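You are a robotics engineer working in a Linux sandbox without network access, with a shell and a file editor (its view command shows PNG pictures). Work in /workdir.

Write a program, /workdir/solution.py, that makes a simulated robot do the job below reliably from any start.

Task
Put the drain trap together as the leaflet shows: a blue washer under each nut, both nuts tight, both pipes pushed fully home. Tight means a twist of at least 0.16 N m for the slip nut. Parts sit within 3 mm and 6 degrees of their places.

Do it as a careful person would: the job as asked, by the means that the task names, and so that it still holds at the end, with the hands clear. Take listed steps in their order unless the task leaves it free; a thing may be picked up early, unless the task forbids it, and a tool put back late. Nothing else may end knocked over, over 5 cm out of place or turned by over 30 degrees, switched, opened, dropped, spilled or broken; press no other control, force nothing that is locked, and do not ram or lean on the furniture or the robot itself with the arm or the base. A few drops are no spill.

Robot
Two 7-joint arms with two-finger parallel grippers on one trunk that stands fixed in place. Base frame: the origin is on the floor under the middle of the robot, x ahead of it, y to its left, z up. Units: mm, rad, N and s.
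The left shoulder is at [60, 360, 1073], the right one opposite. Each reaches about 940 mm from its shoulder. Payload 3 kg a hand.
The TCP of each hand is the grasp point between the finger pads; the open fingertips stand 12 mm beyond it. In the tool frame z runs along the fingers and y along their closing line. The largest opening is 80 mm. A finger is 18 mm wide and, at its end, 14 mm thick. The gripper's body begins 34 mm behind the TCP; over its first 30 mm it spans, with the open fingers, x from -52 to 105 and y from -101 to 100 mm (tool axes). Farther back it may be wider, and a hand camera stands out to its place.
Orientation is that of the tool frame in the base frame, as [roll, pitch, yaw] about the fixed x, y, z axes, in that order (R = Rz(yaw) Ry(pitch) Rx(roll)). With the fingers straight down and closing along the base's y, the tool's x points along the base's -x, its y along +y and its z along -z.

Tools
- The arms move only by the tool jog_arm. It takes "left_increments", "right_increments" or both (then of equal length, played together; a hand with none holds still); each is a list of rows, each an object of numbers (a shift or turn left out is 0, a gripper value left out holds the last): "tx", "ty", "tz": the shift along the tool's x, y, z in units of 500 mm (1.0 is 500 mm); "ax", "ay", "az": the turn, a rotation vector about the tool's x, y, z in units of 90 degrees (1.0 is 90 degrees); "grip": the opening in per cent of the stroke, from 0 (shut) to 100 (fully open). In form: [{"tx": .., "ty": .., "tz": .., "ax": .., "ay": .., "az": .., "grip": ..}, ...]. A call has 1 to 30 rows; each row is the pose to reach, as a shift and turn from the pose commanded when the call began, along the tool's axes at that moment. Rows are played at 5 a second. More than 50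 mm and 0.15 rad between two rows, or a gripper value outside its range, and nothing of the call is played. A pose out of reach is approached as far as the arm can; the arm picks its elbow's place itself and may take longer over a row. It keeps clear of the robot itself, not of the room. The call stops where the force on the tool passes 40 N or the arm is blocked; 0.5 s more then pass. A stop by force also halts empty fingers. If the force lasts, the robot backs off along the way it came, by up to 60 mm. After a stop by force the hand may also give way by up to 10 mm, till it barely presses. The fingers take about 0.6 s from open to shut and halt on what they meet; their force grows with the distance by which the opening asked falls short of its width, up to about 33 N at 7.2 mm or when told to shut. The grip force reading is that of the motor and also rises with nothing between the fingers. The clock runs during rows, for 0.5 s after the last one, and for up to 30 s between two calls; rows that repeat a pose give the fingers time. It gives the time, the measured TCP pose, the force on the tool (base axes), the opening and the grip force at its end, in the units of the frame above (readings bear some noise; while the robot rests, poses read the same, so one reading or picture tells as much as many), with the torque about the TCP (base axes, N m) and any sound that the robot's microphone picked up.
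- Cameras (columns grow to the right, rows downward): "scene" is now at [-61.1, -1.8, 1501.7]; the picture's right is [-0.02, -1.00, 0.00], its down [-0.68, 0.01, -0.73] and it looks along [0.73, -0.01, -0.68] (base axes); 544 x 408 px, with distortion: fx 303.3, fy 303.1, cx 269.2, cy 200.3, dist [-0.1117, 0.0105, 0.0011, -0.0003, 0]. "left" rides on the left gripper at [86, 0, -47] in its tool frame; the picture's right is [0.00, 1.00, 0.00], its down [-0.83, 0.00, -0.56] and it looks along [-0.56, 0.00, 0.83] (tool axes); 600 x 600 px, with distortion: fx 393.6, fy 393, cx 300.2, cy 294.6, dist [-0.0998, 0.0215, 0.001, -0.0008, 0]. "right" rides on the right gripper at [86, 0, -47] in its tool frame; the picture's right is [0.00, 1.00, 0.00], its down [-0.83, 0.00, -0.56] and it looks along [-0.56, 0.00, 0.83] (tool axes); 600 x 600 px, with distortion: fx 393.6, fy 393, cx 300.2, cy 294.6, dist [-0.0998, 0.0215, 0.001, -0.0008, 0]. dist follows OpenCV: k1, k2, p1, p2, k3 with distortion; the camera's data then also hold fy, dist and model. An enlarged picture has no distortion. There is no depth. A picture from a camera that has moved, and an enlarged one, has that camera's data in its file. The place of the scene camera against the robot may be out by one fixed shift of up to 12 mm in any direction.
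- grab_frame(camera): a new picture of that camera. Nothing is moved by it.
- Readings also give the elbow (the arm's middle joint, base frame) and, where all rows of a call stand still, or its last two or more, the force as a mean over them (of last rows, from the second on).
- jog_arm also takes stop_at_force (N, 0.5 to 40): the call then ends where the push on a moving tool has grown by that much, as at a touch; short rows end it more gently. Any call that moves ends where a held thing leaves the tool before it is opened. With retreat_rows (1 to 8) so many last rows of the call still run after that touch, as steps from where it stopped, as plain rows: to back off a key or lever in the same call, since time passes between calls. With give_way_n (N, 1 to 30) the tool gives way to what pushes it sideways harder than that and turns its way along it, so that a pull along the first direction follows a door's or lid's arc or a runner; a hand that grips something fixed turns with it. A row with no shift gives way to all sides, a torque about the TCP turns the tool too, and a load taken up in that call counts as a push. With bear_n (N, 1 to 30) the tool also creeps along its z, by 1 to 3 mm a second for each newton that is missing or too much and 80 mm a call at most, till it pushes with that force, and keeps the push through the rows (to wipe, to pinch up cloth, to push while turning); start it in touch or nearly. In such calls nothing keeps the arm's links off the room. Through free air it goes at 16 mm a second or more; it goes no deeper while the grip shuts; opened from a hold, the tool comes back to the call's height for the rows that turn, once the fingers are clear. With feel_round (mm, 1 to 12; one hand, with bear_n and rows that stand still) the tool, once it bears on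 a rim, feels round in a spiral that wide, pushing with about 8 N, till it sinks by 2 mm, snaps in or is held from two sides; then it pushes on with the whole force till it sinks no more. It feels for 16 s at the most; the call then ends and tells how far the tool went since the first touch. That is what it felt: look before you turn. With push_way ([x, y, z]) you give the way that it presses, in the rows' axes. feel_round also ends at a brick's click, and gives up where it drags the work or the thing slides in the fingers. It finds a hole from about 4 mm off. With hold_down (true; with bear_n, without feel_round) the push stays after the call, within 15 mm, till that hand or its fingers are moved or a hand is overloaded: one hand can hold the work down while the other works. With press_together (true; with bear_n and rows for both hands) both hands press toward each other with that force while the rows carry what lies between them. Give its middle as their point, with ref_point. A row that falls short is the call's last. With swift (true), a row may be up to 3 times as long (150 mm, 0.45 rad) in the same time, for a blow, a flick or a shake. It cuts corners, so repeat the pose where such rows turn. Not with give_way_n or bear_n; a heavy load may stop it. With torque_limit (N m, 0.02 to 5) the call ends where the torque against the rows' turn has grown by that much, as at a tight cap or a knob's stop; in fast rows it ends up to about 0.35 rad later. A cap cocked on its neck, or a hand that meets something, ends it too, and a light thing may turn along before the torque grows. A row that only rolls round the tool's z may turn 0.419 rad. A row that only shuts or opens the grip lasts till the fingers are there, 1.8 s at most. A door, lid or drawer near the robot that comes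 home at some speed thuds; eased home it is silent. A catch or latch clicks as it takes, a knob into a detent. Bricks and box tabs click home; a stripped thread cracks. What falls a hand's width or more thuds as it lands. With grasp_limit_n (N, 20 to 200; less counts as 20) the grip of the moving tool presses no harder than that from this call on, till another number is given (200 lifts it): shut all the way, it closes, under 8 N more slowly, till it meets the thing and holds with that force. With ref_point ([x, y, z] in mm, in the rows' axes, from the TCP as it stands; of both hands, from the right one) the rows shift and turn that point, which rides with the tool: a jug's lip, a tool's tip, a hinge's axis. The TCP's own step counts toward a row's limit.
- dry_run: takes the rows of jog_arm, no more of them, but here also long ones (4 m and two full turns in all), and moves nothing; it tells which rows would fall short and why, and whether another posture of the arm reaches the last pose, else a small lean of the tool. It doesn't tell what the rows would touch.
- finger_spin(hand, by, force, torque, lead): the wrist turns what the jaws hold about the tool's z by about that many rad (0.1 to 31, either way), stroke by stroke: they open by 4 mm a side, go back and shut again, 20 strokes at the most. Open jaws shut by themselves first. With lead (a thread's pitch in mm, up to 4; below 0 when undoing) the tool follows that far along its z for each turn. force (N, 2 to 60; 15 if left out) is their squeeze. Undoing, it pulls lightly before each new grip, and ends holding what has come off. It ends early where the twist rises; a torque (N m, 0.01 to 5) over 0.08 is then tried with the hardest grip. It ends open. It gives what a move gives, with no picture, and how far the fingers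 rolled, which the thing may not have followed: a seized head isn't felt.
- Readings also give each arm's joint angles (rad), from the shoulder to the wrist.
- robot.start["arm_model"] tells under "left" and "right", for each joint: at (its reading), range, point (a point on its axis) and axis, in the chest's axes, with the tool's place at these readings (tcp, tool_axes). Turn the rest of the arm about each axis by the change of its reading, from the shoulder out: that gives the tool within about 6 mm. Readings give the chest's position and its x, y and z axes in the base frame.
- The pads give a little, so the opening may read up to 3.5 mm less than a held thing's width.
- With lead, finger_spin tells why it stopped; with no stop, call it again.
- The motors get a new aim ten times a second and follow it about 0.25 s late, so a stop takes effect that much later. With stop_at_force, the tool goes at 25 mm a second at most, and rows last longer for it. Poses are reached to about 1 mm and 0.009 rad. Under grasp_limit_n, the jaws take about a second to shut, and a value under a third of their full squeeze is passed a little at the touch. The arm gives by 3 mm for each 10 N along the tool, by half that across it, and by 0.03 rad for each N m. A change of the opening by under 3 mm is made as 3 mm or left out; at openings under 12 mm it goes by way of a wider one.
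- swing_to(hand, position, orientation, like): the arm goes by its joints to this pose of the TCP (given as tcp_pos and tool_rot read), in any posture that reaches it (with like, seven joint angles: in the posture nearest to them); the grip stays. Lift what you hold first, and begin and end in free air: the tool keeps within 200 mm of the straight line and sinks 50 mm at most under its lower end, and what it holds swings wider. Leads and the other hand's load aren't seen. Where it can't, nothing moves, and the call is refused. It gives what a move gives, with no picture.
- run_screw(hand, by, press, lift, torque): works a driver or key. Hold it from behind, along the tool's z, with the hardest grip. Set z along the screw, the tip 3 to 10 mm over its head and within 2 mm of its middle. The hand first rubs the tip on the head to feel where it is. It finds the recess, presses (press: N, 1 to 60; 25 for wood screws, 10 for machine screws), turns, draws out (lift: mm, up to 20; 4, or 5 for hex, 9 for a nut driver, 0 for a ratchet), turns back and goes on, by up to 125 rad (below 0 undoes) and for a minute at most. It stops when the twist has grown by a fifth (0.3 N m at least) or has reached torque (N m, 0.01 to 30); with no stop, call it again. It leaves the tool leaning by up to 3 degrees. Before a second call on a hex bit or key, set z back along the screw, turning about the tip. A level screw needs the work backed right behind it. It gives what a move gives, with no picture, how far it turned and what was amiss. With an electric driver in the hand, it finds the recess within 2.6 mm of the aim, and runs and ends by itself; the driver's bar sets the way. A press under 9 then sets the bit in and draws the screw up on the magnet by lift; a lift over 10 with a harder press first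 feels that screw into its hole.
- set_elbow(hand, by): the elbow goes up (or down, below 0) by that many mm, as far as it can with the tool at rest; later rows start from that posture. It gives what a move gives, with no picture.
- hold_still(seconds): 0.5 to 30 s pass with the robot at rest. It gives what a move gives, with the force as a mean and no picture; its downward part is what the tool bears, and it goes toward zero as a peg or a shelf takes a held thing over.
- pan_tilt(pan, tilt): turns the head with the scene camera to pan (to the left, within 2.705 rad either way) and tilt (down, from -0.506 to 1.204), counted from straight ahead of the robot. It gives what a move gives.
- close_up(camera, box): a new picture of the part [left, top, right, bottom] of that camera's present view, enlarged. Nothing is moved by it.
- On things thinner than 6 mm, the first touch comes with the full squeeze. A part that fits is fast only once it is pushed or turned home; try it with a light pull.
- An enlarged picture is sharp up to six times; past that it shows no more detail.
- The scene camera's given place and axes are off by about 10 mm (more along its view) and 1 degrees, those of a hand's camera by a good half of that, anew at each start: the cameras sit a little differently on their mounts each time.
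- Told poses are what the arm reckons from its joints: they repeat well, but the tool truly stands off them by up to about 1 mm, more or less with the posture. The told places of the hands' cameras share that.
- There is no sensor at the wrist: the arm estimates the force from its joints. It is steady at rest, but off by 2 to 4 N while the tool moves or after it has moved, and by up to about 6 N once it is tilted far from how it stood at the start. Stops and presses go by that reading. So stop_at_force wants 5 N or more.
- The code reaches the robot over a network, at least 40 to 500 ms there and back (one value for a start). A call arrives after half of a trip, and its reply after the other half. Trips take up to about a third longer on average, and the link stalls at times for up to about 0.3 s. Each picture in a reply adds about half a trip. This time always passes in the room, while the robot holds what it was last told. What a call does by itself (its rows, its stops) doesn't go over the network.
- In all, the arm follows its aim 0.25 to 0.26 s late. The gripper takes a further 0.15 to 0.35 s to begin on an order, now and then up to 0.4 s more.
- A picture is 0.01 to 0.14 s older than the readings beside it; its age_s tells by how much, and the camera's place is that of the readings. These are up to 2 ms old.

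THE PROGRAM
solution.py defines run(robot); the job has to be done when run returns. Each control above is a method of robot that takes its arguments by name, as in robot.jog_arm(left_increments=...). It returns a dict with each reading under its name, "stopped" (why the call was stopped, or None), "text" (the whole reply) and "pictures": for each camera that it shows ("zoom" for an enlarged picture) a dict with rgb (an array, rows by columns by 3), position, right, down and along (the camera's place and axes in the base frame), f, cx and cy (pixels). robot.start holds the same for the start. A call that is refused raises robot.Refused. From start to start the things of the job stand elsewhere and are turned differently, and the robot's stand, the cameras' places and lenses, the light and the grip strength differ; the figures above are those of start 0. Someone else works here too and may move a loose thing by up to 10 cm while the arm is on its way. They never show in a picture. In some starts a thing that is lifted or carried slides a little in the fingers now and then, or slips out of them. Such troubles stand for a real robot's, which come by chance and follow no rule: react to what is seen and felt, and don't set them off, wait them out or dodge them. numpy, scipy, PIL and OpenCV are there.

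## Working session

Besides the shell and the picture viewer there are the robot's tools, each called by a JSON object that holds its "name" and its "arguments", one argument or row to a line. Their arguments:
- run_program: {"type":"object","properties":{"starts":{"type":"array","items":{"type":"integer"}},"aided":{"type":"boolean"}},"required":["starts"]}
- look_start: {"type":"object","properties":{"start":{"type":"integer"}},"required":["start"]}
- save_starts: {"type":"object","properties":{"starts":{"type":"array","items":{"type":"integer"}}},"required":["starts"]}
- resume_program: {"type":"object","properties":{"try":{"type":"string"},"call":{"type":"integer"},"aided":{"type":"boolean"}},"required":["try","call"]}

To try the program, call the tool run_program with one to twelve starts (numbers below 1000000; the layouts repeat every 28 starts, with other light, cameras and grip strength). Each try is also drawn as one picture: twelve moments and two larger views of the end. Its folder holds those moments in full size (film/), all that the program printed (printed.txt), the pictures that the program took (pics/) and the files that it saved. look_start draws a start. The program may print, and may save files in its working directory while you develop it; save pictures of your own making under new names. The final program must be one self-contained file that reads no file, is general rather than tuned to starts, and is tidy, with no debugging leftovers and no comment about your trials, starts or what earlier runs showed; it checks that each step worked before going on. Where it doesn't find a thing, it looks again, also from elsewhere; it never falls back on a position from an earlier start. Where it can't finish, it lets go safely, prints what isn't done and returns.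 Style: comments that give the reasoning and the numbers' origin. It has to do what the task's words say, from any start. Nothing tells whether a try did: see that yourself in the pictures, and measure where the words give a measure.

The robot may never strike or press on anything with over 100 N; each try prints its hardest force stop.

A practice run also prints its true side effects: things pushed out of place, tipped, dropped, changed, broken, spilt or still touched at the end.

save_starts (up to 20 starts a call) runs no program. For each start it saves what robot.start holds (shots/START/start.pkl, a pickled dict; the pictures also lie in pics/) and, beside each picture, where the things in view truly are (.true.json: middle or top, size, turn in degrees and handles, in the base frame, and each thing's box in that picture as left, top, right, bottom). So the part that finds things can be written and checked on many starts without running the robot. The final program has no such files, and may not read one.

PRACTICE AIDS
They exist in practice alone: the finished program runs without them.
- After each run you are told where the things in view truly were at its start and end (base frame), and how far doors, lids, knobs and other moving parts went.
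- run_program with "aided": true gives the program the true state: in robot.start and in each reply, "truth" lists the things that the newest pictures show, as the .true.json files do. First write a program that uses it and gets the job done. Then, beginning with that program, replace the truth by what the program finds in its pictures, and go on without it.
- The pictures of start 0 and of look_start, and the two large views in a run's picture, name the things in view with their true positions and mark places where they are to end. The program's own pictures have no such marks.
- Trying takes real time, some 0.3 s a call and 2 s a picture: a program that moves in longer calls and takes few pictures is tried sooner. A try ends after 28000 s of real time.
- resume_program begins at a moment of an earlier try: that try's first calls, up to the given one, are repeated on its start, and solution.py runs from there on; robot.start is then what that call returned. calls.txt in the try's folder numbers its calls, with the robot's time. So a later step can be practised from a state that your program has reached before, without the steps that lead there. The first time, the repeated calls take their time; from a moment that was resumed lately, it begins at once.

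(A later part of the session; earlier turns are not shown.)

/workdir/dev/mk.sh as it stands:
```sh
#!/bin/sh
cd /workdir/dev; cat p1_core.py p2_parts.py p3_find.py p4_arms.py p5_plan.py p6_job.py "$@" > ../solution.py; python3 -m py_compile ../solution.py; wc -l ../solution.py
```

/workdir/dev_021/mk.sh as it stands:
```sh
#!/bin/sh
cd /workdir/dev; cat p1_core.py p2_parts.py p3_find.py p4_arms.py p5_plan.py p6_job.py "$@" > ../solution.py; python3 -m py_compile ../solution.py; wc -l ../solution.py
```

```bash
cd /workdir/dev && cat p3_find.py p4_arms.py; cat dbg.py x_inj.py
```

```text
# ---------------------------------------------------------------------------
# Finding things. Cheap cues give guesses; the edge models then have to confirm
# a guess from two places, which also rules out the drawings on the leaflet.
# ---------------------------------------------------------------------------

CONFIRMED = 0.5  # share of a model's samples on an edge; chance gives about 0.25


def colour_mask(view, mix):
    """Colour ratios, so that brightness doesn't matter. Wood has green/red 0.65, blue/red 0.4."""
    r, g, b = np.moveaxis(view.rgb + 4, 2, 0)
    if mix == BLUE:
        mask = (b > 1.2 * r) & (b > 1.08 * g) & (b - r > 10)
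    elif mix == RED:
        mask = (g < 0.48 * r) & (b > 0.68 * g) & (r > 50)
    else:
        mask = (b > 0.62 * r) & (b < 1.25 * r) & (g < 1.08 * r) & (b > 1.25 * np.median(b))
    return (mask & (view.hidden == 0)).astype(np.uint8)


def circle_from(view, outline):
    """The direction, angular radius and two possible axes of a circle with this outline, or None."""
    rays = view.rays(outline)
    axes = bringing(Z, unit(rays.mean(0)))
    flat = rays @ axes
    flat = 1000 * flat[:, :2] / flat[:, 2:]
    middle, sizes, degrees = cv2.fitEllipse(flat.astype(np.float32))
    if not min(sizes) > 0.25 * max(sizes):
        return None
    ways = about(Z, degrees)
    if abs(np.linalg.norm((flat - middle) @ ways[:2, :2] / sizes * 2, axis=1) - 1).mean() > 0.05:
        return None
    ray = axes @ unit(np.r_[middle, 1000])
    aslant, short = min(sizes) / max(sizes), axes @ ways[:, np.argmin(sizes)]
    return ray, max(sizes) / 2000, [s * np.sqrt(1 - aslant ** 2) * short - aslant * ray for s in (1, -1)]


def holes(view):
    """Round holes in white things. Light and shade vary, so many thresholds are tried."""
    found = []
    for level in range(240, 40, -12):
        outlines, family = cv2.findContours((view.rgb[..., 2] > level).astype(np.uint8),
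                                            cv2.RETR_CCOMP, cv2.CHAIN_APPROX_NONE)
        for i, outline in enumerate(outlines):
            circle = family[0, i, 3] >= 0 and len(outline) > 45 and circle_from(view, outline)
            if circle and not any(np.linalg.norm(circle[0] - ray) + abs(circle[1] - size) < 0.2 * size
                                  for ray, size, _ in found):
                found.append(circle)
    return found


def discs(view, mix):
    """Round patches of a colour."""
    mask = cv2.morphologyEx(colour_mask(view, mix), cv2.MORPH_CLOSE, np.ones((5, 5), np.uint8))
    hulls = [cv2.convexHull(outline) for outline in
             cv2.findContours(mask, cv2.RETR_EXTERNAL, cv2.CHAIN_APPROX_NONE)[0] if len(outline) > 45]
    return list(filter(None, (circle_from(view, hull) for hull in hulls if len(hull) > 7)))


def confirm(views, model, frame, pivot):
    """How well the two best views bear a pose out, and the pose that they give together."""
    shares = [fit([view], model, frame, [2, 2, 2, 3, 3, 3], (5, 2.5, 1.5), pivot)[1] for view in views]
    order = np.argsort(shares)[::-1]
    good = [views[i] for i in order if shares[i] > CONFIRMED]
    if len(good) < 2:
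        return 0.0, frame
    return shares[order[0]] + shares[order[1]], fit(good, model, frame, [4, 4, 4, 6, 6, 6], (5, 4), pivot)[0]


def mouth_frame(which):
    """A mouth in the bench frame: origin on the board under the bend, y toward the high mouth."""
    return pose([0, MOUTH_SPACING / 2 * (1 if which == "high" else -1), MOUTH_HEIGHTS[which]])


def both_mouths(eye):
    rows = []
    for which in MOUTH_HEIGHTS:
        place = mouth_frame(which)[:3, 3]
        rows.append(MOUTH.edges(eye - place))
        rows[-1][:, 0] += place
    return np.concatenate(rows)


def find_bench(views):
    """The bench frame from a pair of mouths at the right spacing and heights, or None."""
    rims = []
    for view in views:
        for ray, size, axes in holes(view):
            if max(axis[2] for axis in axes) > 0.9:
                first = pose(view.eye + ray * MOUTH.inner[0, 0] / size + RECESS * Z)
                frame, share = fit([view], MOUTH.edges, first, [15, 15, 15, 0, 0, 0])
                if share > 0.8 * CONFIRMED:
                    rims.append((share, frame[:3, 3]))
    rims = [rim for _, rim in sorted(rims, key=lambda entry: -entry[0])]
    step, tried, best = MOUTH_HEIGHTS["high"] - MOUTH_HEIGHTS["low"], [], (0.0, None)
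    for high in rims:
        for low in rims:
            dx, dy, dz = high - low
            origin = (high + low) / 2 - Z * np.mean(list(MOUTH_HEIGHTS.values()))
            if (abs(np.hypot(dx, dy) - MOUTH_SPACING) < 8 and abs(dz - step) < 10
                    and all(np.linalg.norm(origin - other) > 3 for other in tried)):
                tried.append(origin)
                frame = pose(origin, rotation(Z * np.arctan2(-dx, dy)))
                frame = fit(views, both_mouths, frame, [4, 4, 4, 0, 0, 4], (6, 4, 3))[0]
                best = max(best, (confirm(views, both_mouths, frame, 133 * Z)[0], frame), key=first_item)
    return best[1]


# Where loose parts are looked for, in the bench frame: the board and as far round it as the arms reach.
SEARCH_LOW, SEARCH_HIGH = np.array([-330, -560]), np.array([210, 560])


def rests(kind, frame, scene, doubt):
    """Whether a part so placed would lie on something, neither in the air nor sunk in."""
    skin = carry(frame, kind.skin)
    place = carry(inverse(scene.bench), skin[0])[:2]
    floor, trap = scene.over_floor(skin).min(), scene.from_trap(skin).min()
    on_the_floor = abs(floor) < doubt and trap > -doubt
    on_the_trap = floor > -doubt and trap < doubt and abs(frame[2, 2]) > 0.7
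    return (on_the_floor or on_the_trap) and (place > SEARCH_LOW).all() and (place < SEARCH_HIGH).all()


def round_guesses(kind, view, circles):
    """Poses, either way up, for a part whose hole (white ones) or outline (washers) was seen."""
    radius, level = {NUT: (20.5, 18.5), TAILPIECE: (17.15, 108), RED_WASHER: (22, 11), BLUE_WASHER: (23, 4)}[kind]
    for ray, size, axes in circles:
        seen = view.eye + ray * radius / size
        axes = [Z, -Z] + [side * axis for axis in axes for side in (1, -1) if axis[2] < 0.98 and kind is not TAILPIECE]
        for axis in axes:
            if axis[2] > 0 or kind is not BLUE_WASHER:  # which is alike on both sides
                yield pose(seen - level * axis, bringing(Z, axis))


def pipe_guesses(kind, views, bench):
    """Poses of a lying pipe, or the upright elbow: its core is white in all views, and its sides aren't."""
    cell, reach = 4, 30
    xs, ys = (np.arange(a, b, cell) for a, b in zip(SEARCH_LOW, SEARCH_HIGH))
    masks = [colour_mask(view, WHITE).astype(np.float32) for view in views]

    def whiteness(level):
        white = seen = 0
        for view, mask in zip(views, masks):
            at = view.project(carry(bench, grid(xs, ys, [level]))).reshape(len(xs), len(ys), 2)
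            white, seen = white + view.sample(at, mask) * view.shows(at), seen + view.shows(at)
        return ((white / np.maximum(seen, 2)) ** 2).astype(np.float32)

    line = ELBOW.line if kind is ELBOW else np.arange(4, 105, 3)[:, None] * Z
    stances = [(pose(Z * level, about(X, roll)), line, level)
               for level in (19, 19 - BOARD_THICKNESS) for roll in ((90, -90) if kind is ELBOW else (90,))]
    if kind is ELBOW:
        stances.append((pose(), line[line[:, 2] > ELBOW.level - 8], ELBOW.level))
    cells = grid(span(reach, 1), span(reach, 1)) * cell
    for stance, core, level in stances:
        core, white, peaks = carry(stance, core), whiteness(level), []
        middle = core.mean(0) * [1, 1, 0]
        for yaw in range(0, 360, 10):
            away = np.linalg.norm(cells[:, None] - ((core - middle) @ about(Z, yaw).T)[:, :2], axis=2)
            inside, beside = away[:, 3:-3].min(1) < 14, abs(away.min(1) - 30) < 6
            kernel = (inside / inside.sum() - beside / beside.sum()).reshape(2 * reach + 1, -1)
            match = cv2.filter2D(white, -1, kernel)
            i, j = np.unravel_index(match.argmax(), match.shape)
            peaks.append((match.max(), pose([xs[i], ys[j], 0], about(Z, yaw)) @ shifted(stance, -middle)))
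        for i, (match, frame) in enumerate(peaks):
            if match > 0.4 and match >= max(peaks[i - 1][0], peaks[(i + 1) % len(peaks)][0]):
                yield bench @ frame


def in_its_mouth(views, scene, kind, which):
    """The score and pose of a pipe that stands in its mouth, where white on white gives no cue."""
    seat, best = scene.seat(kind, which), (0.0, None)
    for view in views:
        frame = search(view, kind.edges, [seat] if kind.symmetric else spun(seat), np.zeros((1, 3)), 5.0)
        model = outline([Part(kind, frame)], scene.fitted)
        frame = fit(views, model, frame, [1, 1, 2, 4, 4, 10], (12, 9, 6, 4), SOCKET * Z)[0]
        best = max(best, confirm(views, model, frame, kind.middle), key=first_item)
        if best[0] or kind.symmetric:
            break
    return best


def find_parts(views, scene, wanted):
    """The loose parts as (kind, pose), at most as many of a kind as the list wanted names."""
    white_holes, found = [holes(view) for view in views], []
    for kind in dict.fromkeys(wanted):
        guesses = []
        if kind is not ELBOW:
            for view, circles in zip(views, white_holes):
                circles = circles if kind.mix == WHITE else discs(view, kind.mix)
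                guesses += [fit([view], kind.edges, frame, [15, 15, 15, 8, 8, 0], pivot=kind.middle)
                            for frame in round_guesses(kind, view, circles) if rests(kind, frame, scene, 60)]
        guesses = [frame for frame, share in guesses if share > CONFIRMED]
        if kind in PIPES.values():  # the wide reach draws in one that is propped up on something
            guesses += [fit(views, kind.edges, frame, loose, reaches, kind.middle)[0]
                        for frame in pipe_guesses(kind, views, scene.bench)
                        for loose, reaches in (([6, 6, 6, 8, 8, 8], (9, 7, 5, 4)),
                                               ([15, 15, 15, 25, 25, 25], (24, 20, 16, 12, 9, 6, 4)))]
        confirmed = [confirm(views, kind.edges, frame, kind.middle)
                     for frame in guesses if rests(kind, frame, scene, 15)]
        # Any two straight edges, as of the leaflet, give a third of a pipe's outline.
        found += [(score, frame, kind) for score, frame in confirmed if score > 1.35 or kind not in PIPES.values()]
    found += [(*in_its_mouth(views, scene, kind, which), kind) for which, kind in PIPES.items()
              if kind in wanted and scene.stacks[which][-1].kind is NUT]
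    parts = []
    for _, frame, kind in sorted(filter(first_item, found), key=first_item, reverse=True):
        middle = carry(frame, kind.middle)
        if (rests(kind, frame, scene, 7)
                and all(np.linalg.norm(other.middle - middle) > 6 for other in scene.fitted if other.kind is kind)
                and sum(other is kind for other, _ in parts) < wanted.count(kind)
                and all(np.linalg.norm(carry(place, other.middle) - middle) > 25 for other, place in parts)):
            parts.append((kind, frame))
    return parts


# ---------------------------------------------------------------------------
# The arms
# ---------------------------------------------------------------------------

DOWN = np.diag([-1.0, 1, -1])  # fingers down, camera toward the robot
STROKE = 80.0
SIDE = {"left": 1, "right": -1}
ROW_KEYS = ("tx", "ty", "tz", "ax", "ay", "az")  # in units of 500 mm and of 90 degrees


class Trouble(Exception):
    """A step did not work out."""


class Askew(Trouble):
    """A part doesn't sit right, but all is still where it is believed to be."""


def attitude(yaw, lean=0.0):
    """The tool's axes: turned about the vertical, and leaning its camera side down."""
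    return about(Z, yaw) @ about(Y, -lean) @ DOWN


class Arm:
    def __init__(self, robot, readings, hand):
        self.robot, self.readings, self.hand, self.side = robot, readings, hand, SIDE[hand]
        model = robot.start["arm_model"][hand]
        joints, way = np.array(model["point"]), np.array(model["tool_axes"])[2]
        self.shoulder = joints[0] + readings["chest position"]
        self.length = np.linalg.norm(joints[3] - joints[0]) + np.linalg.norm(joints[4] - joints[3])
        to_tcp = np.array(model["tcp"]) - joints[4]
        self.wrist_back = to_tcp @ way
        self.wrist_aside = np.linalg.norm(np.cross(to_tcp, way))
        self.aim, self.doubt = self.tool, 0.3  # the commanded pose, from which rows count, and its variance (mm²)
        self.mount = self.told_mount = inverse(self.tool) @ told_frame(robot.start["pictures"][hand])

    # Readings

    @property
    def tool(self):
        axes = Rotation.from_euler("xyz", self.readings[self.hand + "_tool_rot"]).as_matrix()
        return pose(self.readings[self.hand + "_tcp_pos"], axes)

    @property
    def opening(self):
        return self.readings[self.hand + "_opening"]

    def call(self, control, **arguments):
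        reply = getattr(self.robot, control)(**arguments)
        self.readings.update(reply)
        return reply

    def picture(self):
        return self.call("grab_frame", camera=self.hand)["pictures"][self.hand]

    def calibrate(self, pictures):
        mount, share = find_mount(pictures, self.told_mount, self.opening)
        if share > CONFIRMED:
            self.mount = mount

    def view(self, picture, tool, opening):
        view = View(picture, tool @ self.mount)
        hide_fingers(view, tool, opening)
        return view

    def look(self):
        return self.view(self.picture(), self.tool, self.opening)

    # Reach

    def bearing(self, point):
        """The direction from the shoulder to a point, in degrees."""
        return np.degrees(np.arctan2(point[1] - self.shoulder[1], point[0] - self.shoulder[0]))

    def wrist(self, tool):
        """The wrist stands beside the tool's axis, on the shoulder's side when the arm is stretched."""
        way = tool[:3, 2]
        back = tool[:3, 3] - self.wrist_back * way
        home = self.shoulder - back
        return back + self.wrist_aside * unit(home - (home @ way) * way)

    def slack(self, tool):
        """How many mm the arm could still stretch."""
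        return self.length - np.linalg.norm(self.wrist(tool) - self.shoulder)

    def yaw(self, tool):
        """The turn about the tool's axis, counted so that it never crosses the last joint's stop."""
        x = bringing(tool[:3, 2], -Z) @ tool[:3, 0]
        middle = self.bearing(tool[:3, 3]) - 45 * self.side  # the joint's range is lopsided by 45 degrees
        return middle + (np.degrees(np.arctan2(-x[1], -x[0])) - middle + 180) % 360 - 180

    def roll(self, tool):
        """Roughly how far the last joint is from the middle of its range of +-164 degrees."""
        return self.yaw(tool) - self.bearing(tool[:3, 3]) + 45 * self.side

    def reaches(self, tool, slack=6):
        return self.slack(tool) > slack and abs(self.roll(tool)) < 150

    def drawn_in(self, tool):
        """The pose, brought as much nearer to the shoulder as the arm needs."""
        home = unit((self.shoulder - tool[:3, 3]) * [1, 1, 0])
        return shifted(tool, home * max(5 - self.slack(tool), 0))

    # Motion

    def line(self, start, end, step=40.0, turn=7.5):
        """Poses along a straight line; the default steps stay within a row's 50 mm and 0.15 rad."""
        yaws = self.yaw(start), self.yaw(end)
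        tilts = [rotation_vector(bringing(-Z, tool[:3, 2])) for tool in (start, end)]
        degrees = abs(yaws[1] - yaws[0]) + np.degrees(np.linalg.norm(tilts[1] - tilts[0]))
        count = int(max(gap(start, end)[0] / step, degrees / turn)) + 1
        return [pose(start[:3, 3] + s * (end[:3, 3] - start[:3, 3]),
                     rotation(tilts[0] + s * (tilts[1] - tilts[0])) @ attitude(yaws[0] + s * (yaws[1] - yaws[0])))
                for s in np.arange(1, count + 1) / count]

    def route(self, corners, start=None, **steps):
        corners = [self.aim if start is None else start] + list(corners)
        return [tool for a, b in zip(corners, corners[1:]) for tool in self.line(a, b, **steps)]

    def rows(self, tools, opening=None):
        back, rows = inverse(self.aim), []
        for tool in tools:
            step = back @ tool
            values = np.r_[step[:3, 3] / 500, rotation_vector(step) / (np.pi / 2)]
            rows.append(dict(zip(ROW_KEYS, values.tolist())))
            if opening is not None:
                rows[-1]["grip"] = float(np.clip(100 * opening / STROKE, 0, 100))
        return rows

    def play(self, rows, **options):
        """Returns why the call stopped early, or None."""
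        stopped = self.call("jog_arm", **{self.hand + "_increments": rows}, **options)["stopped"]
        values = np.array([rows[-1][key] for key in ROW_KEYS])
        aim = self.aim @ pose(500 * values[:3], rotation(np.pi / 2 * values[3:]))
        if stopped or max(gap(aim, self.tool)) > 5:  # the robot goes on from where it is
            self.aim, self.doubt = self.tool, 0.3
        else:
            # Each move misses its aim by a fresh 0.3 mm, and the record's axes may be out by 0.005 rad:
            # after a long move the measured place says more about the aim, after a short one the record.
            self.doubt += 0.01 + (0.005 * gap(aim, self.aim)[0]) ** 2
            trust = self.doubt / (self.doubt + 0.3 ** 2)
            self.aim, self.doubt = shifted(aim, trust * (self.tool - aim)[:3, 3]), self.doubt * (1 - trust)
        return stopped

    def tuck_in(self):
        """While the hand lies level, the arm's elbow wanders outward, to where furniture may stand."""
        if self.side * (self.readings[self.hand + "_elbow"][1] - self.shoulder[1]) > 110:
            self.call("set_elbow", hand=self.hand, by=300)
            self.aim, self.doubt = self.tool, 0.3

    def move(self, *corners, opening=None, **steps):
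        """Go through free air. The last pose is repeated so that the arm settles before it is read."""
        for way in (corners, corners[-1:]):
            tools = self.route(way, **steps)
            while tools:
                self.tuck_in()
                now, tools = tools[:29], tools[29:]
                stopped = self.play(self.rows(now + now[-1:], opening))
                if stopped:
                    raise Trouble(f"the {self.hand} hand did not get through: {stopped}")
            if max(gap(self.tool, corners[-1])) < 6:
                return
        raise Trouble(f"the {self.hand} hand fell short of its aim")

    def feel(self, tool, force, step=3.0):
        """Creep toward a pose; True if something was met on the way."""
        tools = self.route([tool], step=max(step, gap(self.aim, tool)[0] / 28))
        return self.play(self.rows(tools + tools[-1:]), stop_at_force=force) is not None

    def grip(self, opening):
        self.play(self.rows([self.aim], opening))

    def can_follow(self, *corners):
        """Ask the robot itself, which also knows its other joints' stops and its own body."""
        tools = self.route(corners, step=150, turn=35)
        try:
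            return "every row is in reach" in self.robot.dry_run(
                **{self.hand + "_increments": self.rows(tools[:30])})["text"]
        except self.robot.Refused:
            return False




# ======================= development only =======================
import pickle, time, traceback, builtins
np.set_printoptions(precision=2, suppress=True, linewidth=220)
_D = dict(n=0, views=[], fits=[], t0=time.time(), truth={})
def note(*a):
    with open('log.txt', 'a') as f: builtins.print(*a, file=f)
def print(*a):
    note('PRINT', *a); builtins.print(*[str(x)[:110] for x in a])
    import sys
    if sys.exc_info()[0] and not isinstance(sys.exc_info()[1], Trouble): note(traceback.format_exc()); builtins.print('BUG', traceback.format_exc()[-200:])
_call = Arm.call
def _logged(self, control, **k):
    try: r = _call(self, control, **k)
    except Exception as e:
        note('REFUSED', control, e); raise
    _D['n'] += 1; h = self.hand; L = self.readings
    if control != 'grab_frame':
        extra = [l[:200] for l in r['text'].split('\n') if not l.startswith(('time', 'left_', 'right_', 'chest', 'head', 'left joints', 'right joints', 'stopped'))]
        who = '/'.join(f.name for f in traceback.extract_stack()[-6:-1] if f.name not in ('play', 'run', '<module>', 'go', '_run'))
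        note(' ', _D['n'], L['time'], who, h[0], {a: b for a, b in k.items() if 'incr' not in a} or '', L[h + '_tcp_pos'], 'y%.1f t%.1f' % (self.yaw(self.tool), angle(self.tool[:3, 2], -Z)), 'F', L[h + '_wrist_force'], 'T', L[h + '_wrist_torque'], 'E', L[h + '_elbow'], 'o', L[h + '_opening'], L[h + '_gripper_force'], ('STOP ' + r['stopped'][:120]) if r.get('stopped') else '', extra or '')
    for t in [t for t in r.get('truth') or [] if 'tilt' in t]:
        key = (t['name'], tuple(t['centre']), t['tilt'], t['yaw'] if 'elbow' in t['name'] else 0)
        if key not in _D['truth']:
            _D['truth'][key] = 1; note('      TRUE', t['name'], t['centre'], 'yaw', t['yaw'], 'tilt', t['tilt'], t['foot_top_z'])
    return r
Arm.call = _logged
_can = Arm.can_follow
def _can_follow(self, *c):
    ok = _can(self, *c)
    if not ok: note('   cannot follow', self.hand, c[-1][:3, 3], 'y%.0f t%.0f' % (self.yaw(c[-1]), angle(c[-1][:3, 2], -Z)), 'slack %.0f' % self.slack(c[-1]), _D.get('dry', '')[:300])
    return ok
Arm.can_follow = _can_follow
_view = Arm.view
def _kept(self, picture, tool, opening):
    v = _view(self, picture, tool, opening); v.id = len(_D['views'])
    p = {k: x for k, x in picture.items() if k != 'rgb'}; p['jpg'] = cv2.imencode('.jpg', picture['rgb'][..., ::-1], [1, 97, cv2.IMWRITE_JPEG_SAMPLING_FACTOR, cv2.IMWRITE_JPEG_SAMPLING_FACTOR_444])[1]
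    _D['views'].append((self.hand, p, tool, opening, self.mount, _D['n'])); return v
Arm.view = _kept
_fit = fit
def fit(views, model, frame, loose, *a, **k):
    out = _fit(views, model, frame, loose, *a, **k)
    names = [f.name for f in traceback.extract_stack()]
    if hasattr(views[0], 'id') and not any(n.startswith('find_') for n in names) and not ('look_at_load' in names and _D['fits'][-1][0] == views[-1].id and _D['fits'][-1][3] >= out[1]):
        v = views[-1]; e = model(carry(inverse(out[0]), v.eye)); i = len(_D['fits'])
        _D['fits'].append((v.id, out[0], e.astype('f4'), out[1], _D.get('what')))
        note('    fit', i, 'view', v.id, _D.get('what'), out[0][:3, 3], 'd', out[0][:3, 3] - _D['before'][:3, 3], 'axis', np.degrees(out[0][:2, 2]), 'yaw %.1f' % np.degrees(np.arctan2(out[0][1, 0], out[0][0, 0])), 'share %.2f' % out[1])
    return out
_outline = outline
def outline(parts, others):
    _D['what'] = '+'.join(p.kind.name.replace(' ', '_') for p in parts); _D['before'] = parts[0].frame; return _outline(parts, others)
_find_parts, _find_bench, _find_mount = find_parts, find_bench, find_mount
def find_parts(views, *a):
    t = time.time(); out = _find_parts(views, *a); note('find_parts', [v.id for v in views], '%.0fs' % (time.time() - t))
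    for k, f in out: note('    ', k.name, carry(f, k.middle), f[:3, 2])
    return out
def find_bench(views):
    out = _find_bench(views); note('bench', [v.id for v in views], None if out is None else (out[:3, 3], np.degrees(rotation_vector(out)))); return out
def find_mount(p, told, o):
    out = _find_mount(p, told, o); note('mount', out[0][:3, 3] - told[:3, 3], np.degrees(rotation_vector(inverse(told) @ out[0])), '%.2f' % out[1]); return out
_seated = Job.seated
def _seated2(self, part, which):
    ok = _seated(self, part, which); off = inverse(self.scene.seat(part.kind, which)) @ part.frame
    if np.linalg.norm(off[:3, 3]) < 40: note('SEAT', ok, part.kind.name, which, off[:3, 3], 'tilt %.1f' % angle(off[:3, 2], Z))
    return ok
Job.seated = _seated2
_attempt = Job.attempt
def _attempt2(self):
    step = self.todo[0]
    note('STEP', _D['n'], step[0], step[1].name, step[2], 'real %.0f' % (time.time() - _D['t0']))
    sc = self.scene
    _D.setdefault('states', {})[_D['n']] = dict(bench=sc.bench, loose=[(p.kind.name, p.frame) for p in sc.loose], stacks={w: [(p.kind.name, p.frame) for p in s] for w, s in sc.stacks.items()},
        todo=[(a, k.name, w) for a, k, w in self.todo], arms=[{k: v for k, v in a.__dict__.items() if k not in ('robot', 'readings')} for a in self.arms])
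    pickle.dump(_D['states'], open('states.pkl', 'wb'))
    return _attempt(self)
Job.attempt = _attempt2
_run = run
class _Robot:
    def __init__(s, r): s._r = r
    def __getattr__(s, n): return getattr(s._r, n)
    def dry_run(s, **k):
        _D['n'] += 1
        try: r = s._r.dry_run(**k)
        except Exception as e: _D['dry'] = 'refused ' + str(e); raise
        _D['dry'] = r['text']; return r
def run(robot):
    try: _run(_Robot(robot))
    except Exception: note(traceback.format_exc()); builtins.print('CRASH', traceback.format_exc()[-300:])
    finally:
        note('END real %.0f cpu %.0f' % (time.time() - _D['t0'], time.process_time()))
        pickle.dump((_D['views'], _D['fits']), open('dbg.pkl', 'wb'))
# practice only: let a part fall once on its way, to exercise the recovery
_travel=Job.travel
def _xtravel(self,arm,tool,opening=None):
    if not hasattr(self,'xs'):
        self.rng=np.random.default_rng(int(self.robot.start['pictures']['left']['rgb'].astype(int).sum()))
        self.xs=[ELBOW,[NUT,NUT,RED_WASHER][self.rng.integers(3)]]
    L=self.load
    if L and L.kind in self.xs and traceback.extract_stack()[-2].name=='lower':
        self.xs.remove(L.kind); self.make_room(arm,tool)
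        tools=arm.route(self.scene.way(arm,tool,arm.opening,L.skin))[:28]; k=min(self.rng.integers(3,11 if L.kind is ELBOW else 16),len(tools))
        note('DROP',L.kind.name,k,len(tools))
        arm.play(arm.rows(tools[:max(k-3,0)])+arm.rows(tools[max(k-3,0):k],L.kind.width+6)); arm.grip(L.kind.width+8); self.robot.hold_still(seconds=2)
        raise Trouble('(let fall on purpose: '+L.kind.name+')')
    return _travel(self,arm,tool,opening)
Job.travel=_xtravel
```

```bash
cd /workdir/dev && ./mk.sh && cp ../solution.py /workdir/dev/clean_v1.py
```

```text
1823 ../solution.py
```

{"name": "run_program", "arguments": {
  "starts": [61,62,63,64,65,66,67,68,69,70,71,72]
}}

```text
start 61: the program ran to its end; ended at 551 s after 254 calls; force stops 0; side effects: none; picture: runs/027_start61/film.png
truly, at the start (base frame, mm): slip washer middle [668.0, 175.0, 770.0], turned -90.0 degrees; slip washer middle [668.0, -45.0, 770.0], turned -90.0 degrees; flanged tailpiece middle [748.0, 211.0, 812.0], turned 96.0 degrees; outlet elbow middle [813.0, -135.0, 815.0], turned -90.0 degrees; flange washer middle [684.0, 74.0, 764.0], turned -147.0 degrees; slip nut middle [583.0, 166.0, 764.0], turned 111.0 degrees; slip nut middle [701.0, -142.0, 768.0], turned -81.0 degrees; trap bend middle [793.0, 65.0, 832.0], turned -90.0 degrees
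truly, at the end (base frame, mm): slip washer middle [794.0, 110.0, 907.0], turned -97.0 degrees; slip washer middle [793.0, 20.0, 877.0], turned -112.0 degrees; flanged tailpiece middle [794.0, 111.0, 930.0], turned 88.0 degrees; outlet elbow middle [793.0, -20.0, 902.0], turned -90.0 degrees; flange washer middle [793.0, 111.0, 982.0], turned -144.0 degrees; slip nut middle [793.0, 110.0, 905.0], turned 40.0 degrees; slip nut middle [793.0, 20.0, 875.0], turned -64.0 degrees
The trap is together.

start 62: the program ran to its end; ended at 804 s after 325 calls; force stops 0; side effects: none; picture: runs/027_start62/film.png
truly, at the start (base frame, mm): slip washer middle [668.0, 25.0, 770.0], turned -90.0 degrees; slip washer middle [668.0, -195.0, 770.0], turned -90.0 degrees; flanged tailpiece middle [767.0, 212.0, 794.0], turned 89.0 degrees; outlet elbow middle [813.0, -285.0, 815.0], turned -90.0 degrees; flange washer middle [885.0, -260.0, 764.0], turned -25.0 degrees; slip nut middle [582.0, -108.0, 763.0], turned -107.0 degrees; slip nut middle [742.0, -299.0, 768.0], turned -23.0 degrees; trap bend middle [793.0, -85.0, 832.0], turned -90.0 degrees; trap board middle [743.0, -85.0, 789.0], turned -90.0 degrees
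truly, at the end (base frame, mm): slip washer middle [793.0, -40.0, 907.0], turned -126.0 degrees; slip washer middle [793.0, -130.0, 877.0], turned -74.0 degrees; flanged tailpiece middle [793.0, -40.0, 930.0], turned 68.0 degrees; outlet elbow middle [793.0, -170.0, 902.0], turned -90.0 degrees; flange washer middle [793.0, -40.0, 982.0], turned -7.0 degrees; slip nut middle [793.0, -130.0, 875.0], turned -60.0 degrees; slip nut middle [793.0, -40.0, 905.0], turned 2.0 degrees
the right hand did not get through: stopped in row 10 (right hand): the held thing left the tool; the commanded pose is now the measured one
no grasp reaches the blue washer
The trap is together.

start 63: the program ran to its end; ended at 596 s after 254 calls; force stops 0; side effects: none; picture: runs/027_start63/film.png
truly, at the start (base frame, mm): slip washer middle [668.0, 175.0, 770.0], turned -90.0 degrees; slip washer middle [668.0, -45.0, 770.0], turned -90.0 degrees; flanged tailpiece middle [852.0, 272.0, 812.0], turned 83.0 degrees; outlet elbow middle [813.0, -135.0, 815.0], turned -90.0 degrees; flange washer middle [580.0, 140.0, 755.0], turned 79.0 degrees; slip nut middle [678.0, 275.0, 768.0], turned -90.0 degrees; slip nut middle [689.0, 29.0, 768.0], turned 169.0 degrees
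truly, at the end (base frame, mm): slip washer middle [793.0, 20.0, 877.0], turned -129.0 degrees; slip washer middle [793.0, 111.0, 907.0], turned -134.0 degrees; flanged tailpiece middle [793.0, 111.0, 930.0], turned 75.0 degrees; outlet elbow middle [793.0, -20.0, 902.0], turned -90.0 degrees; flange washer middle [793.0, 112.0, 982.0], turned 156.0 degrees; slip nut middle [793.0, 20.0, 875.0], turned -129.0 degrees; slip nut middle [793.0, 110.0, 905.0], turned 170.0 degrees
The trap is together.

start 64: the program ran to its end; ended at 507 s after 237 calls; force stops 0; side effects: none; picture: runs/027_start64/film.png
truly, at the start (base frame, mm): slip washer middle [668.0, 225.0, 770.0], turned -90.0 degrees; slip washer middle [668.0, 5.0, 770.0], turned -90.0 degrees; flanged tailpiece middle [755.0, 314.0, 812.0], turned 119.0 degrees; outlet elbow middle [813.0, -85.0, 815.0], turned -90.0 degrees; flange washer middle [654.0, 82.0, 764.0], turned -123.0 degrees; slip nut middle [582.0, 251.0, 763.0], turned 68.0 degrees; slip nut middle [745.0, -87.0, 768.0], turned 75.0 degrees; trap bend middle [793.0, 115.0, 832.0], turned -90.0 degrees
truly, at the end (base frame, mm): slip washer middle [794.0, 160.0, 907.0], turned -104.0 degrees; slip washer middle [793.0, 69.0, 877.0], turned -100.0 degrees; flanged tailpiece middle [793.0, 160.0, 930.0], turned 100.0 degrees; outlet elbow middle [793.0, 29.0, 902.0], turned -90.0 degrees; flange washer middle [793.0, 160.0, 982.0], turned -113.0 degrees; slip nut middle [793.0, 160.0, 905.0], turned 52.0 degrees; slip nut middle [793.0, 70.0, 875.0], turned 104.0 degrees
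The trap is together.

start 65: the program ran to its end; ended at 555 s after 251 calls; force stops 0; side effects: none; picture: runs/027_start65/film.png
truly, at the start (base frame, mm): slip washer middle [668.0, 75.0, 770.0], turned -90.0 degrees; slip washer middle [668.0, -145.0, 770.0], turned -90.0 degrees; flanged tailpiece middle [736.0, 87.0, 812.0], turned -176.0 degrees; outlet elbow middle [813.0, -235.0, 815.0], turned -90.0 degrees; flange washer middle [695.0, -11.0, 764.0], turned -169.0 degrees; slip nut middle [600.0, 114.0, 768.0], turned -178.0 degrees; slip nut middle [744.0, -197.0, 768.0], turned 14.0 degrees
truly, at the end (base frame, mm): slip washer middle [794.0, 10.0, 907.0], turned -88.0 degrees; slip washer middle [794.0, -80.0, 877.0], turned -87.0 degrees; flanged tailpiece middle [794.0, 11.0, 930.0], turned 179.0 degrees; outlet elbow middle [793.0, -120.0, 902.0], turned -90.0 degrees; flange washer middle [794.0, 11.0, 982.0], turned -173.0 degrees; slip nut middle [793.0, -80.0, 875.0], turned -166.0 degrees; slip nut middle [793.0, 10.0, 905.0], turned 30.0 degrees
The trap is together.

start 66: the program ran to its end; ended at 587 s after 257 calls; force stops 0; side effects: none; picture: runs/027_start66/film.png
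truly, at the start (base frame, mm): slip washer middle [668.0, 125.0, 770.0], turned -90.0 degrees; slip washer middle [668.0, -95.0, 770.0], turned -90.0 degrees; flanged tailpiece middle [796.0, 343.0, 761.0], turned 169.0 degrees; outlet elbow middle [813.0, -185.0, 815.0], turned -90.0 degrees; flange washer middle [602.0, -186.0, 764.0], turned -23.0 degrees; slip nut middle [584.0, 130.0, 764.0], turned -87.0 degrees; slip nut middle [678.0, -195.0, 768.0], turned -90.0 degrees
truly, at the end (base frame, mm): slip washer middle [793.0, 60.0, 907.0], turned -92.0 degrees; slip washer middle [793.0, -30.0, 877.0], turned -85.0 degrees; flanged tailpiece middle [793.0, 61.0, 930.0], turned -5.0 degrees; outlet elbow middle [793.0, -70.0, 902.0], turned -90.0 degrees; flange washer middle [793.0, 60.0, 982.0], turned 5.0 degrees; slip nut middle [793.0, 60.0, 905.0], turned 143.0 degrees; slip nut middle [793.0, -30.0, 875.0], turned -62.0 degrees
The trap is together.

start 67: the program ran to its end; ended at 690 s after 308 calls; force stops 0; side effects: none; picture: runs/027_start67/film.png
truly, at the start (base frame, mm): slip washer middle [668.0, 125.0, 770.0], turned -90.0 degrees; slip washer middle [668.0, -95.0, 770.0], turned -90.0 degrees; flanged tailpiece middle [841.0, 159.0, 812.0], turned -62.0 degrees; outlet elbow middle [813.0, -185.0, 815.0], turned -90.0 degrees; flange washer middle [666.0, 54.0, 764.0], turned -169.0 degrees; slip nut middle [594.0, 232.0, 768.0], turned 64.0 degrees; slip nut middle [684.0, -208.0, 768.0], turned 156.0 degrees; trap bend middle [793.0, 15.0, 832.0], turned -90.0 degrees; trap board middle [743.0, 15.0, 789.0], turned -90.0 degrees
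truly, at the end (base frame, mm): slip washer middle [794.0, -30.0, 877.0], turned -104.0 degrees; slip washer middle [793.0, 60.0, 907.0], turned -79.0 degrees; flanged tailpiece middle [793.0, 61.0, 930.0], turned -24.0 degrees; outlet elbow middle [793.0, -70.0, 902.0], turned -90.0 degrees; flange washer middle [792.0, 61.0, 982.0], turned -167.0 degrees; slip nut middle [793.0, 60.0, 905.0], turned 48.0 degrees; slip nut middle [793.0, -30.0, 875.0], turned -176.0 degrees
the slip nut is no longer where it was seen
the right hand did not get through: stopped in row 6 (right hand): the held thing left the tool; the commanded pose is now the measured one
The trap is together.

start 68: the program ran to its end; ended at 565 s after 251 calls; force stops 0; side effects: none; picture: runs/027_start68/film.png
truly, at the start (base frame, mm): slip washer middle [668.0, 75.0, 770.0], turned -90.0 degrees; slip washer middle [668.0, -145.0, 770.0], turned -90.0 degrees; flanged tailpiece middle [836.0, 245.0, 794.0], turned -28.0 degrees; outlet elbow middle [813.0, -235.0, 815.0], turned -90.0 degrees; flange washer middle [687.0, -18.0, 764.0], turned 169.0 degrees; slip nut middle [678.0, 175.0, 768.0], turned -90.0 degrees; slip nut middle [738.0, -156.0, 768.0], turned -98.0 degrees; trap bend middle [793.0, -35.0, 832.0], turned -90.0 degrees; trap board middle [743.0, -35.0, 789.0], turned -90.0 degrees
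truly, at the end (base frame, mm): slip washer middle [793.0, -81.0, 877.0], turned -107.0 degrees; slip washer middle [794.0, 10.0, 907.0], turned -80.0 degrees; flanged tailpiece middle [793.0, 10.0, 930.0], turned -47.0 degrees; outlet elbow middle [794.0, -121.0, 902.0], turned -90.0 degrees; flange washer middle [793.0, 10.0, 982.0], turned 165.0 degrees; slip nut middle [793.0, 10.0, 905.0], turned -100.0 degrees; slip nut middle [793.0, -80.0, 875.0], turned -60.0 degrees
The trap is together.

start 69: the program ran to its end; ended at 611 s after 256 calls; force stops 0; side effects: none; picture: runs/027_start69/film.png
truly, at the start (base frame, mm): slip washer middle [668.0, 175.0, 770.0], turned -90.0 degrees; slip washer middle [668.0, -45.0, 770.0], turned -90.0 degrees; flanged tailpiece middle [715.0, 314.0, 812.0], turned -139.0 degrees; outlet elbow middle [813.0, -135.0, 815.0], turned -90.0 degrees; flange washer middle [697.0, 83.0, 764.0], turned 76.0 degrees; slip nut middle [599.0, 187.0, 768.0], turned -96.0 degrees; slip nut middle [739.0, -159.0, 768.0], turned 151.0 degrees; trap bend middle [793.0, 65.0, 832.0], turned -90.0 degrees; trap board middle [743.0, 65.0, 789.0], turned -90.0 degrees
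truly, at the end (base frame, mm): slip washer middle [793.0, 20.0, 877.0], turned -124.0 degrees; slip washer middle [794.0, 110.0, 907.0], turned -82.0 degrees; flanged tailpiece middle [794.0, 111.0, 930.0], turned -153.0 degrees; outlet elbow middle [794.0, -20.0, 902.0], turned -90.0 degrees; flange washer middle [794.0, 110.0, 982.0], turned 59.0 degrees; slip nut middle [793.0, 20.0, 875.0], turned -126.0 degrees; slip nut middle [793.0, 110.0, 905.0], turned 149.0 degrees
The trap is together.

start 70: the program ran to its end; ended at 633 s after 271 calls; force stops 0; side effects: none; picture: runs/027_start70/film.png
truly, at the start (base frame, mm): slip washer middle [668.0, 125.0, 770.0], turned -90.0 degrees; slip washer middle [668.0, -95.0, 770.0], turned -90.0 degrees; flanged tailpiece middle [771.0, 152.0, 812.0], turned 60.0 degrees; outlet elbow middle [813.0, -185.0, 815.0], turned -90.0 degrees; flange washer middle [666.0, 60.0, 764.0], turned -172.0 degrees; slip nut middle [678.0, 225.0, 768.0], turned -90.0 degrees; slip nut middle [730.0, -202.0, 768.0], turned -111.0 degrees; trap bend middle [793.0, 15.0, 832.0], turned -90.0 degrees; trap board middle [743.0, 15.0, 789.0], turned -90.0 degrees
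truly, at the end (base frame, mm): slip washer middle [793.0, 61.0, 907.0], turned -69.0 degrees; slip washer middle [793.0, -30.0, 877.0], turned -79.0 degrees; flanged tailpiece middle [793.0, 61.0, 930.0], turned 61.0 degrees; outlet elbow middle [793.0, -70.0, 902.0], turned -90.0 degrees; flange washer middle [794.0, 61.0, 982.0], turned -160.0 degrees; slip nut middle [793.0, 60.0, 905.0], turned -101.0 degrees; slip nut middle [793.0, -30.0, 875.0], turned -83.0 degrees
the red washer is no longer where it was seen
The trap is together.

start 71: the program ran to its end; ended at 645 s after 257 calls; force stops 0; side effects: none; picture: runs/027_start71/film.png
truly, at the start (base frame, mm): slip washer middle [668.0, 125.0, 770.0], turned -90.0 degrees; slip washer middle [668.0, -95.0, 770.0], turned -90.0 degrees; flanged tailpiece middle [766.0, 303.0, 794.0], turned -79.0 degrees; outlet elbow middle [813.0, -185.0, 815.0], turned -90.0 degrees; flange washer middle [621.0, -14.0, 764.0], turned 72.0 degrees; slip nut middle [654.0, 210.0, 768.0], turned 27.0 degrees; slip nut middle [712.0, -198.0, 768.0], turned 167.0 degrees; trap bend middle [793.0, 15.0, 832.0], turned -90.0 degrees
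truly, at the end (base frame, mm): slip washer middle [793.0, 60.0, 907.0], turned -90.0 degrees; slip washer middle [793.0, -30.0, 877.0], turned -77.0 degrees; flanged tailpiece middle [793.0, 60.0, 930.0], turned -98.0 degrees; outlet elbow middle [793.0, -70.0, 902.0], turned -89.0 degrees; flange washer middle [793.0, 60.0, 982.0], turned 85.0 degrees; slip nut middle [793.0, 60.0, 905.0], turned 7.0 degrees; slip nut middle [793.0, -30.0, 875.0], turned -174.0 degrees
The trap is together.

start 72: the program ran to its end; ended at 504 s after 247 calls; force stops 0; side effects: none; picture: runs/027_start72/film.png
truly, at the start (base frame, mm): slip washer middle [668.0, 25.0, 770.0], turned -90.0 degrees; slip washer middle [668.0, -195.0, 770.0], turned -90.0 degrees; flanged tailpiece middle [741.0, 252.0, 761.0], turned 175.0 degrees; outlet elbow middle [813.0, -285.0, 815.0], turned -90.0 degrees; flange washer middle [645.0, 94.0, 764.0], turned -155.0 degrees; slip nut middle [581.0, 6.0, 763.0], turned 20.0 degrees; slip nut middle [706.0, -290.0, 768.0], turned -4.0 degrees; trap bend middle [793.0, -85.0, 832.0], turned -90.0 degrees
truly, at the end (base frame, mm): slip washer middle [793.0, -41.0, 907.0], turned -57.0 degrees; slip washer middle [793.0, -130.0, 877.0], turned -62.0 degrees; flanged tailpiece middle [793.0, -41.0, 930.0], turned -1.0 degrees; outlet elbow middle [794.0, -170.0, 902.0], turned -90.0 degrees; flange washer middle [793.0, -40.0, 982.0], turned -171.0 degrees; slip nut middle [793.0, -40.0, 905.0], turned 155.0 degrees; slip nut middle [793.0, -130.0, 875.0], turned 34.0 degrees
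The trap is together.
```

View /workdir/runs/027_start62/film.png

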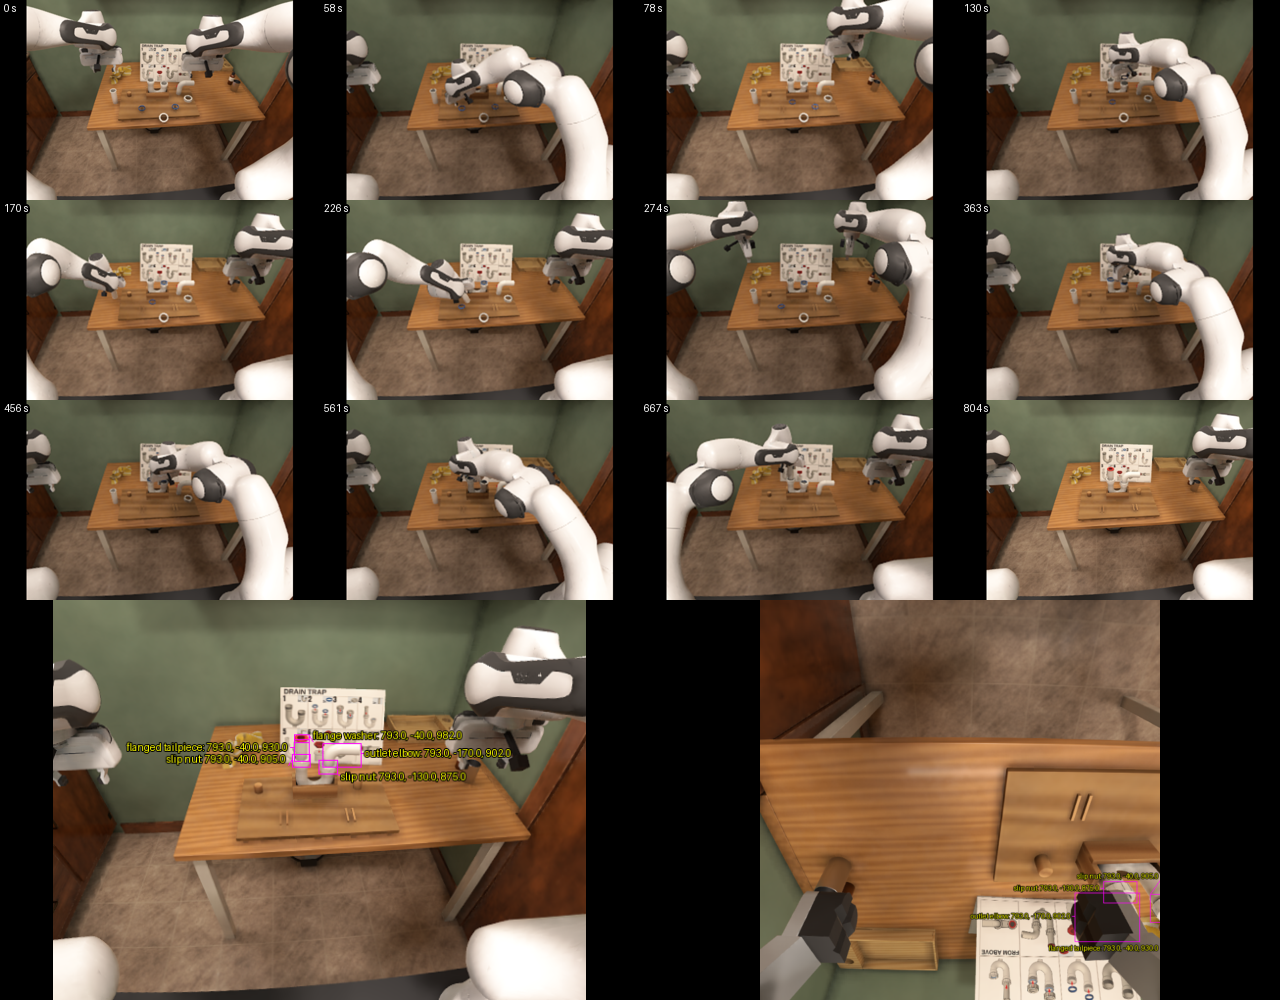

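```bash
cd /workdir/runs/027_start62; ls; cat printed.txt; sed -n 1,400p calls.txt | cut -c1-170 | sed -n 20,75p
```

```text
calls.txt
film
film.png
pics
printed.txt
solution.py
the right hand did not get through: stopped in row 10 (right hand): the held thing left the tool; the commanded pose is now the measured one
no grasp reaches the blue washer
The trap is together.
20 64.2 s jog_arm
21 65.9 s jog_arm
22 66.1 s grab_frame
23 67.4 s dry_run
24 70.4 s jog_arm
25 71.7 s jog_arm
26 73.5 s jog_arm
27 77.6 s jog_arm
28 77.8 s grab_frame
29 82.0 s jog_arm
30 82.2 s grab_frame
31 85.8 s jog_arm
32 86.0 s grab_frame
33 89.5 s jog_arm
34 89.8 s grab_frame
35 114.5 s jog_arm
36 114.7 s dry_run
37 118.8 s jog_arm
38 119.0 s grab_frame
39 120.9 s jog_arm
40 121.1 s grab_frame
41 123.0 s jog_arm
42 124.3 s jog_arm
43 126.0 s jog_arm
44 126.3 s grab_frame
45 126.9 s dry_run
46 129.9 s jog_arm
47 130.1 s grab_frame
48 131.9 s jog_arm
49 132.1 s grab_frame
50 133.8 s jog_arm
51 134.0 s grab_frame
52 135.6 s jog_arm
53 137.5 s jog_arm
54 138.8 s jog_arm
55 140.6 s jog_arm
56 140.8 s grab_frame
57 146.9 s jog_arm
58 147.1 s dry_run
59 151.9 s jog_arm
60 152.1 s grab_frame
61 153.8 s jog_arm
62 154.0 s grab_frame
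63 156.1 s jog_arm
64 157.4 s jog_arm
65 159.1 s jog_arm
66 159.3 s grab_frame
67 170.3 s dry_run
68 175.7 s jog_arm
69 175.9 s grab_frame
70 178.2 s jog_arm
71 180.4 s jog_arm
72 183.5 s jog_arm
73 185.2 s jog_arm
74 185.5 s grab_frame
75 199.7 s dry_run
```

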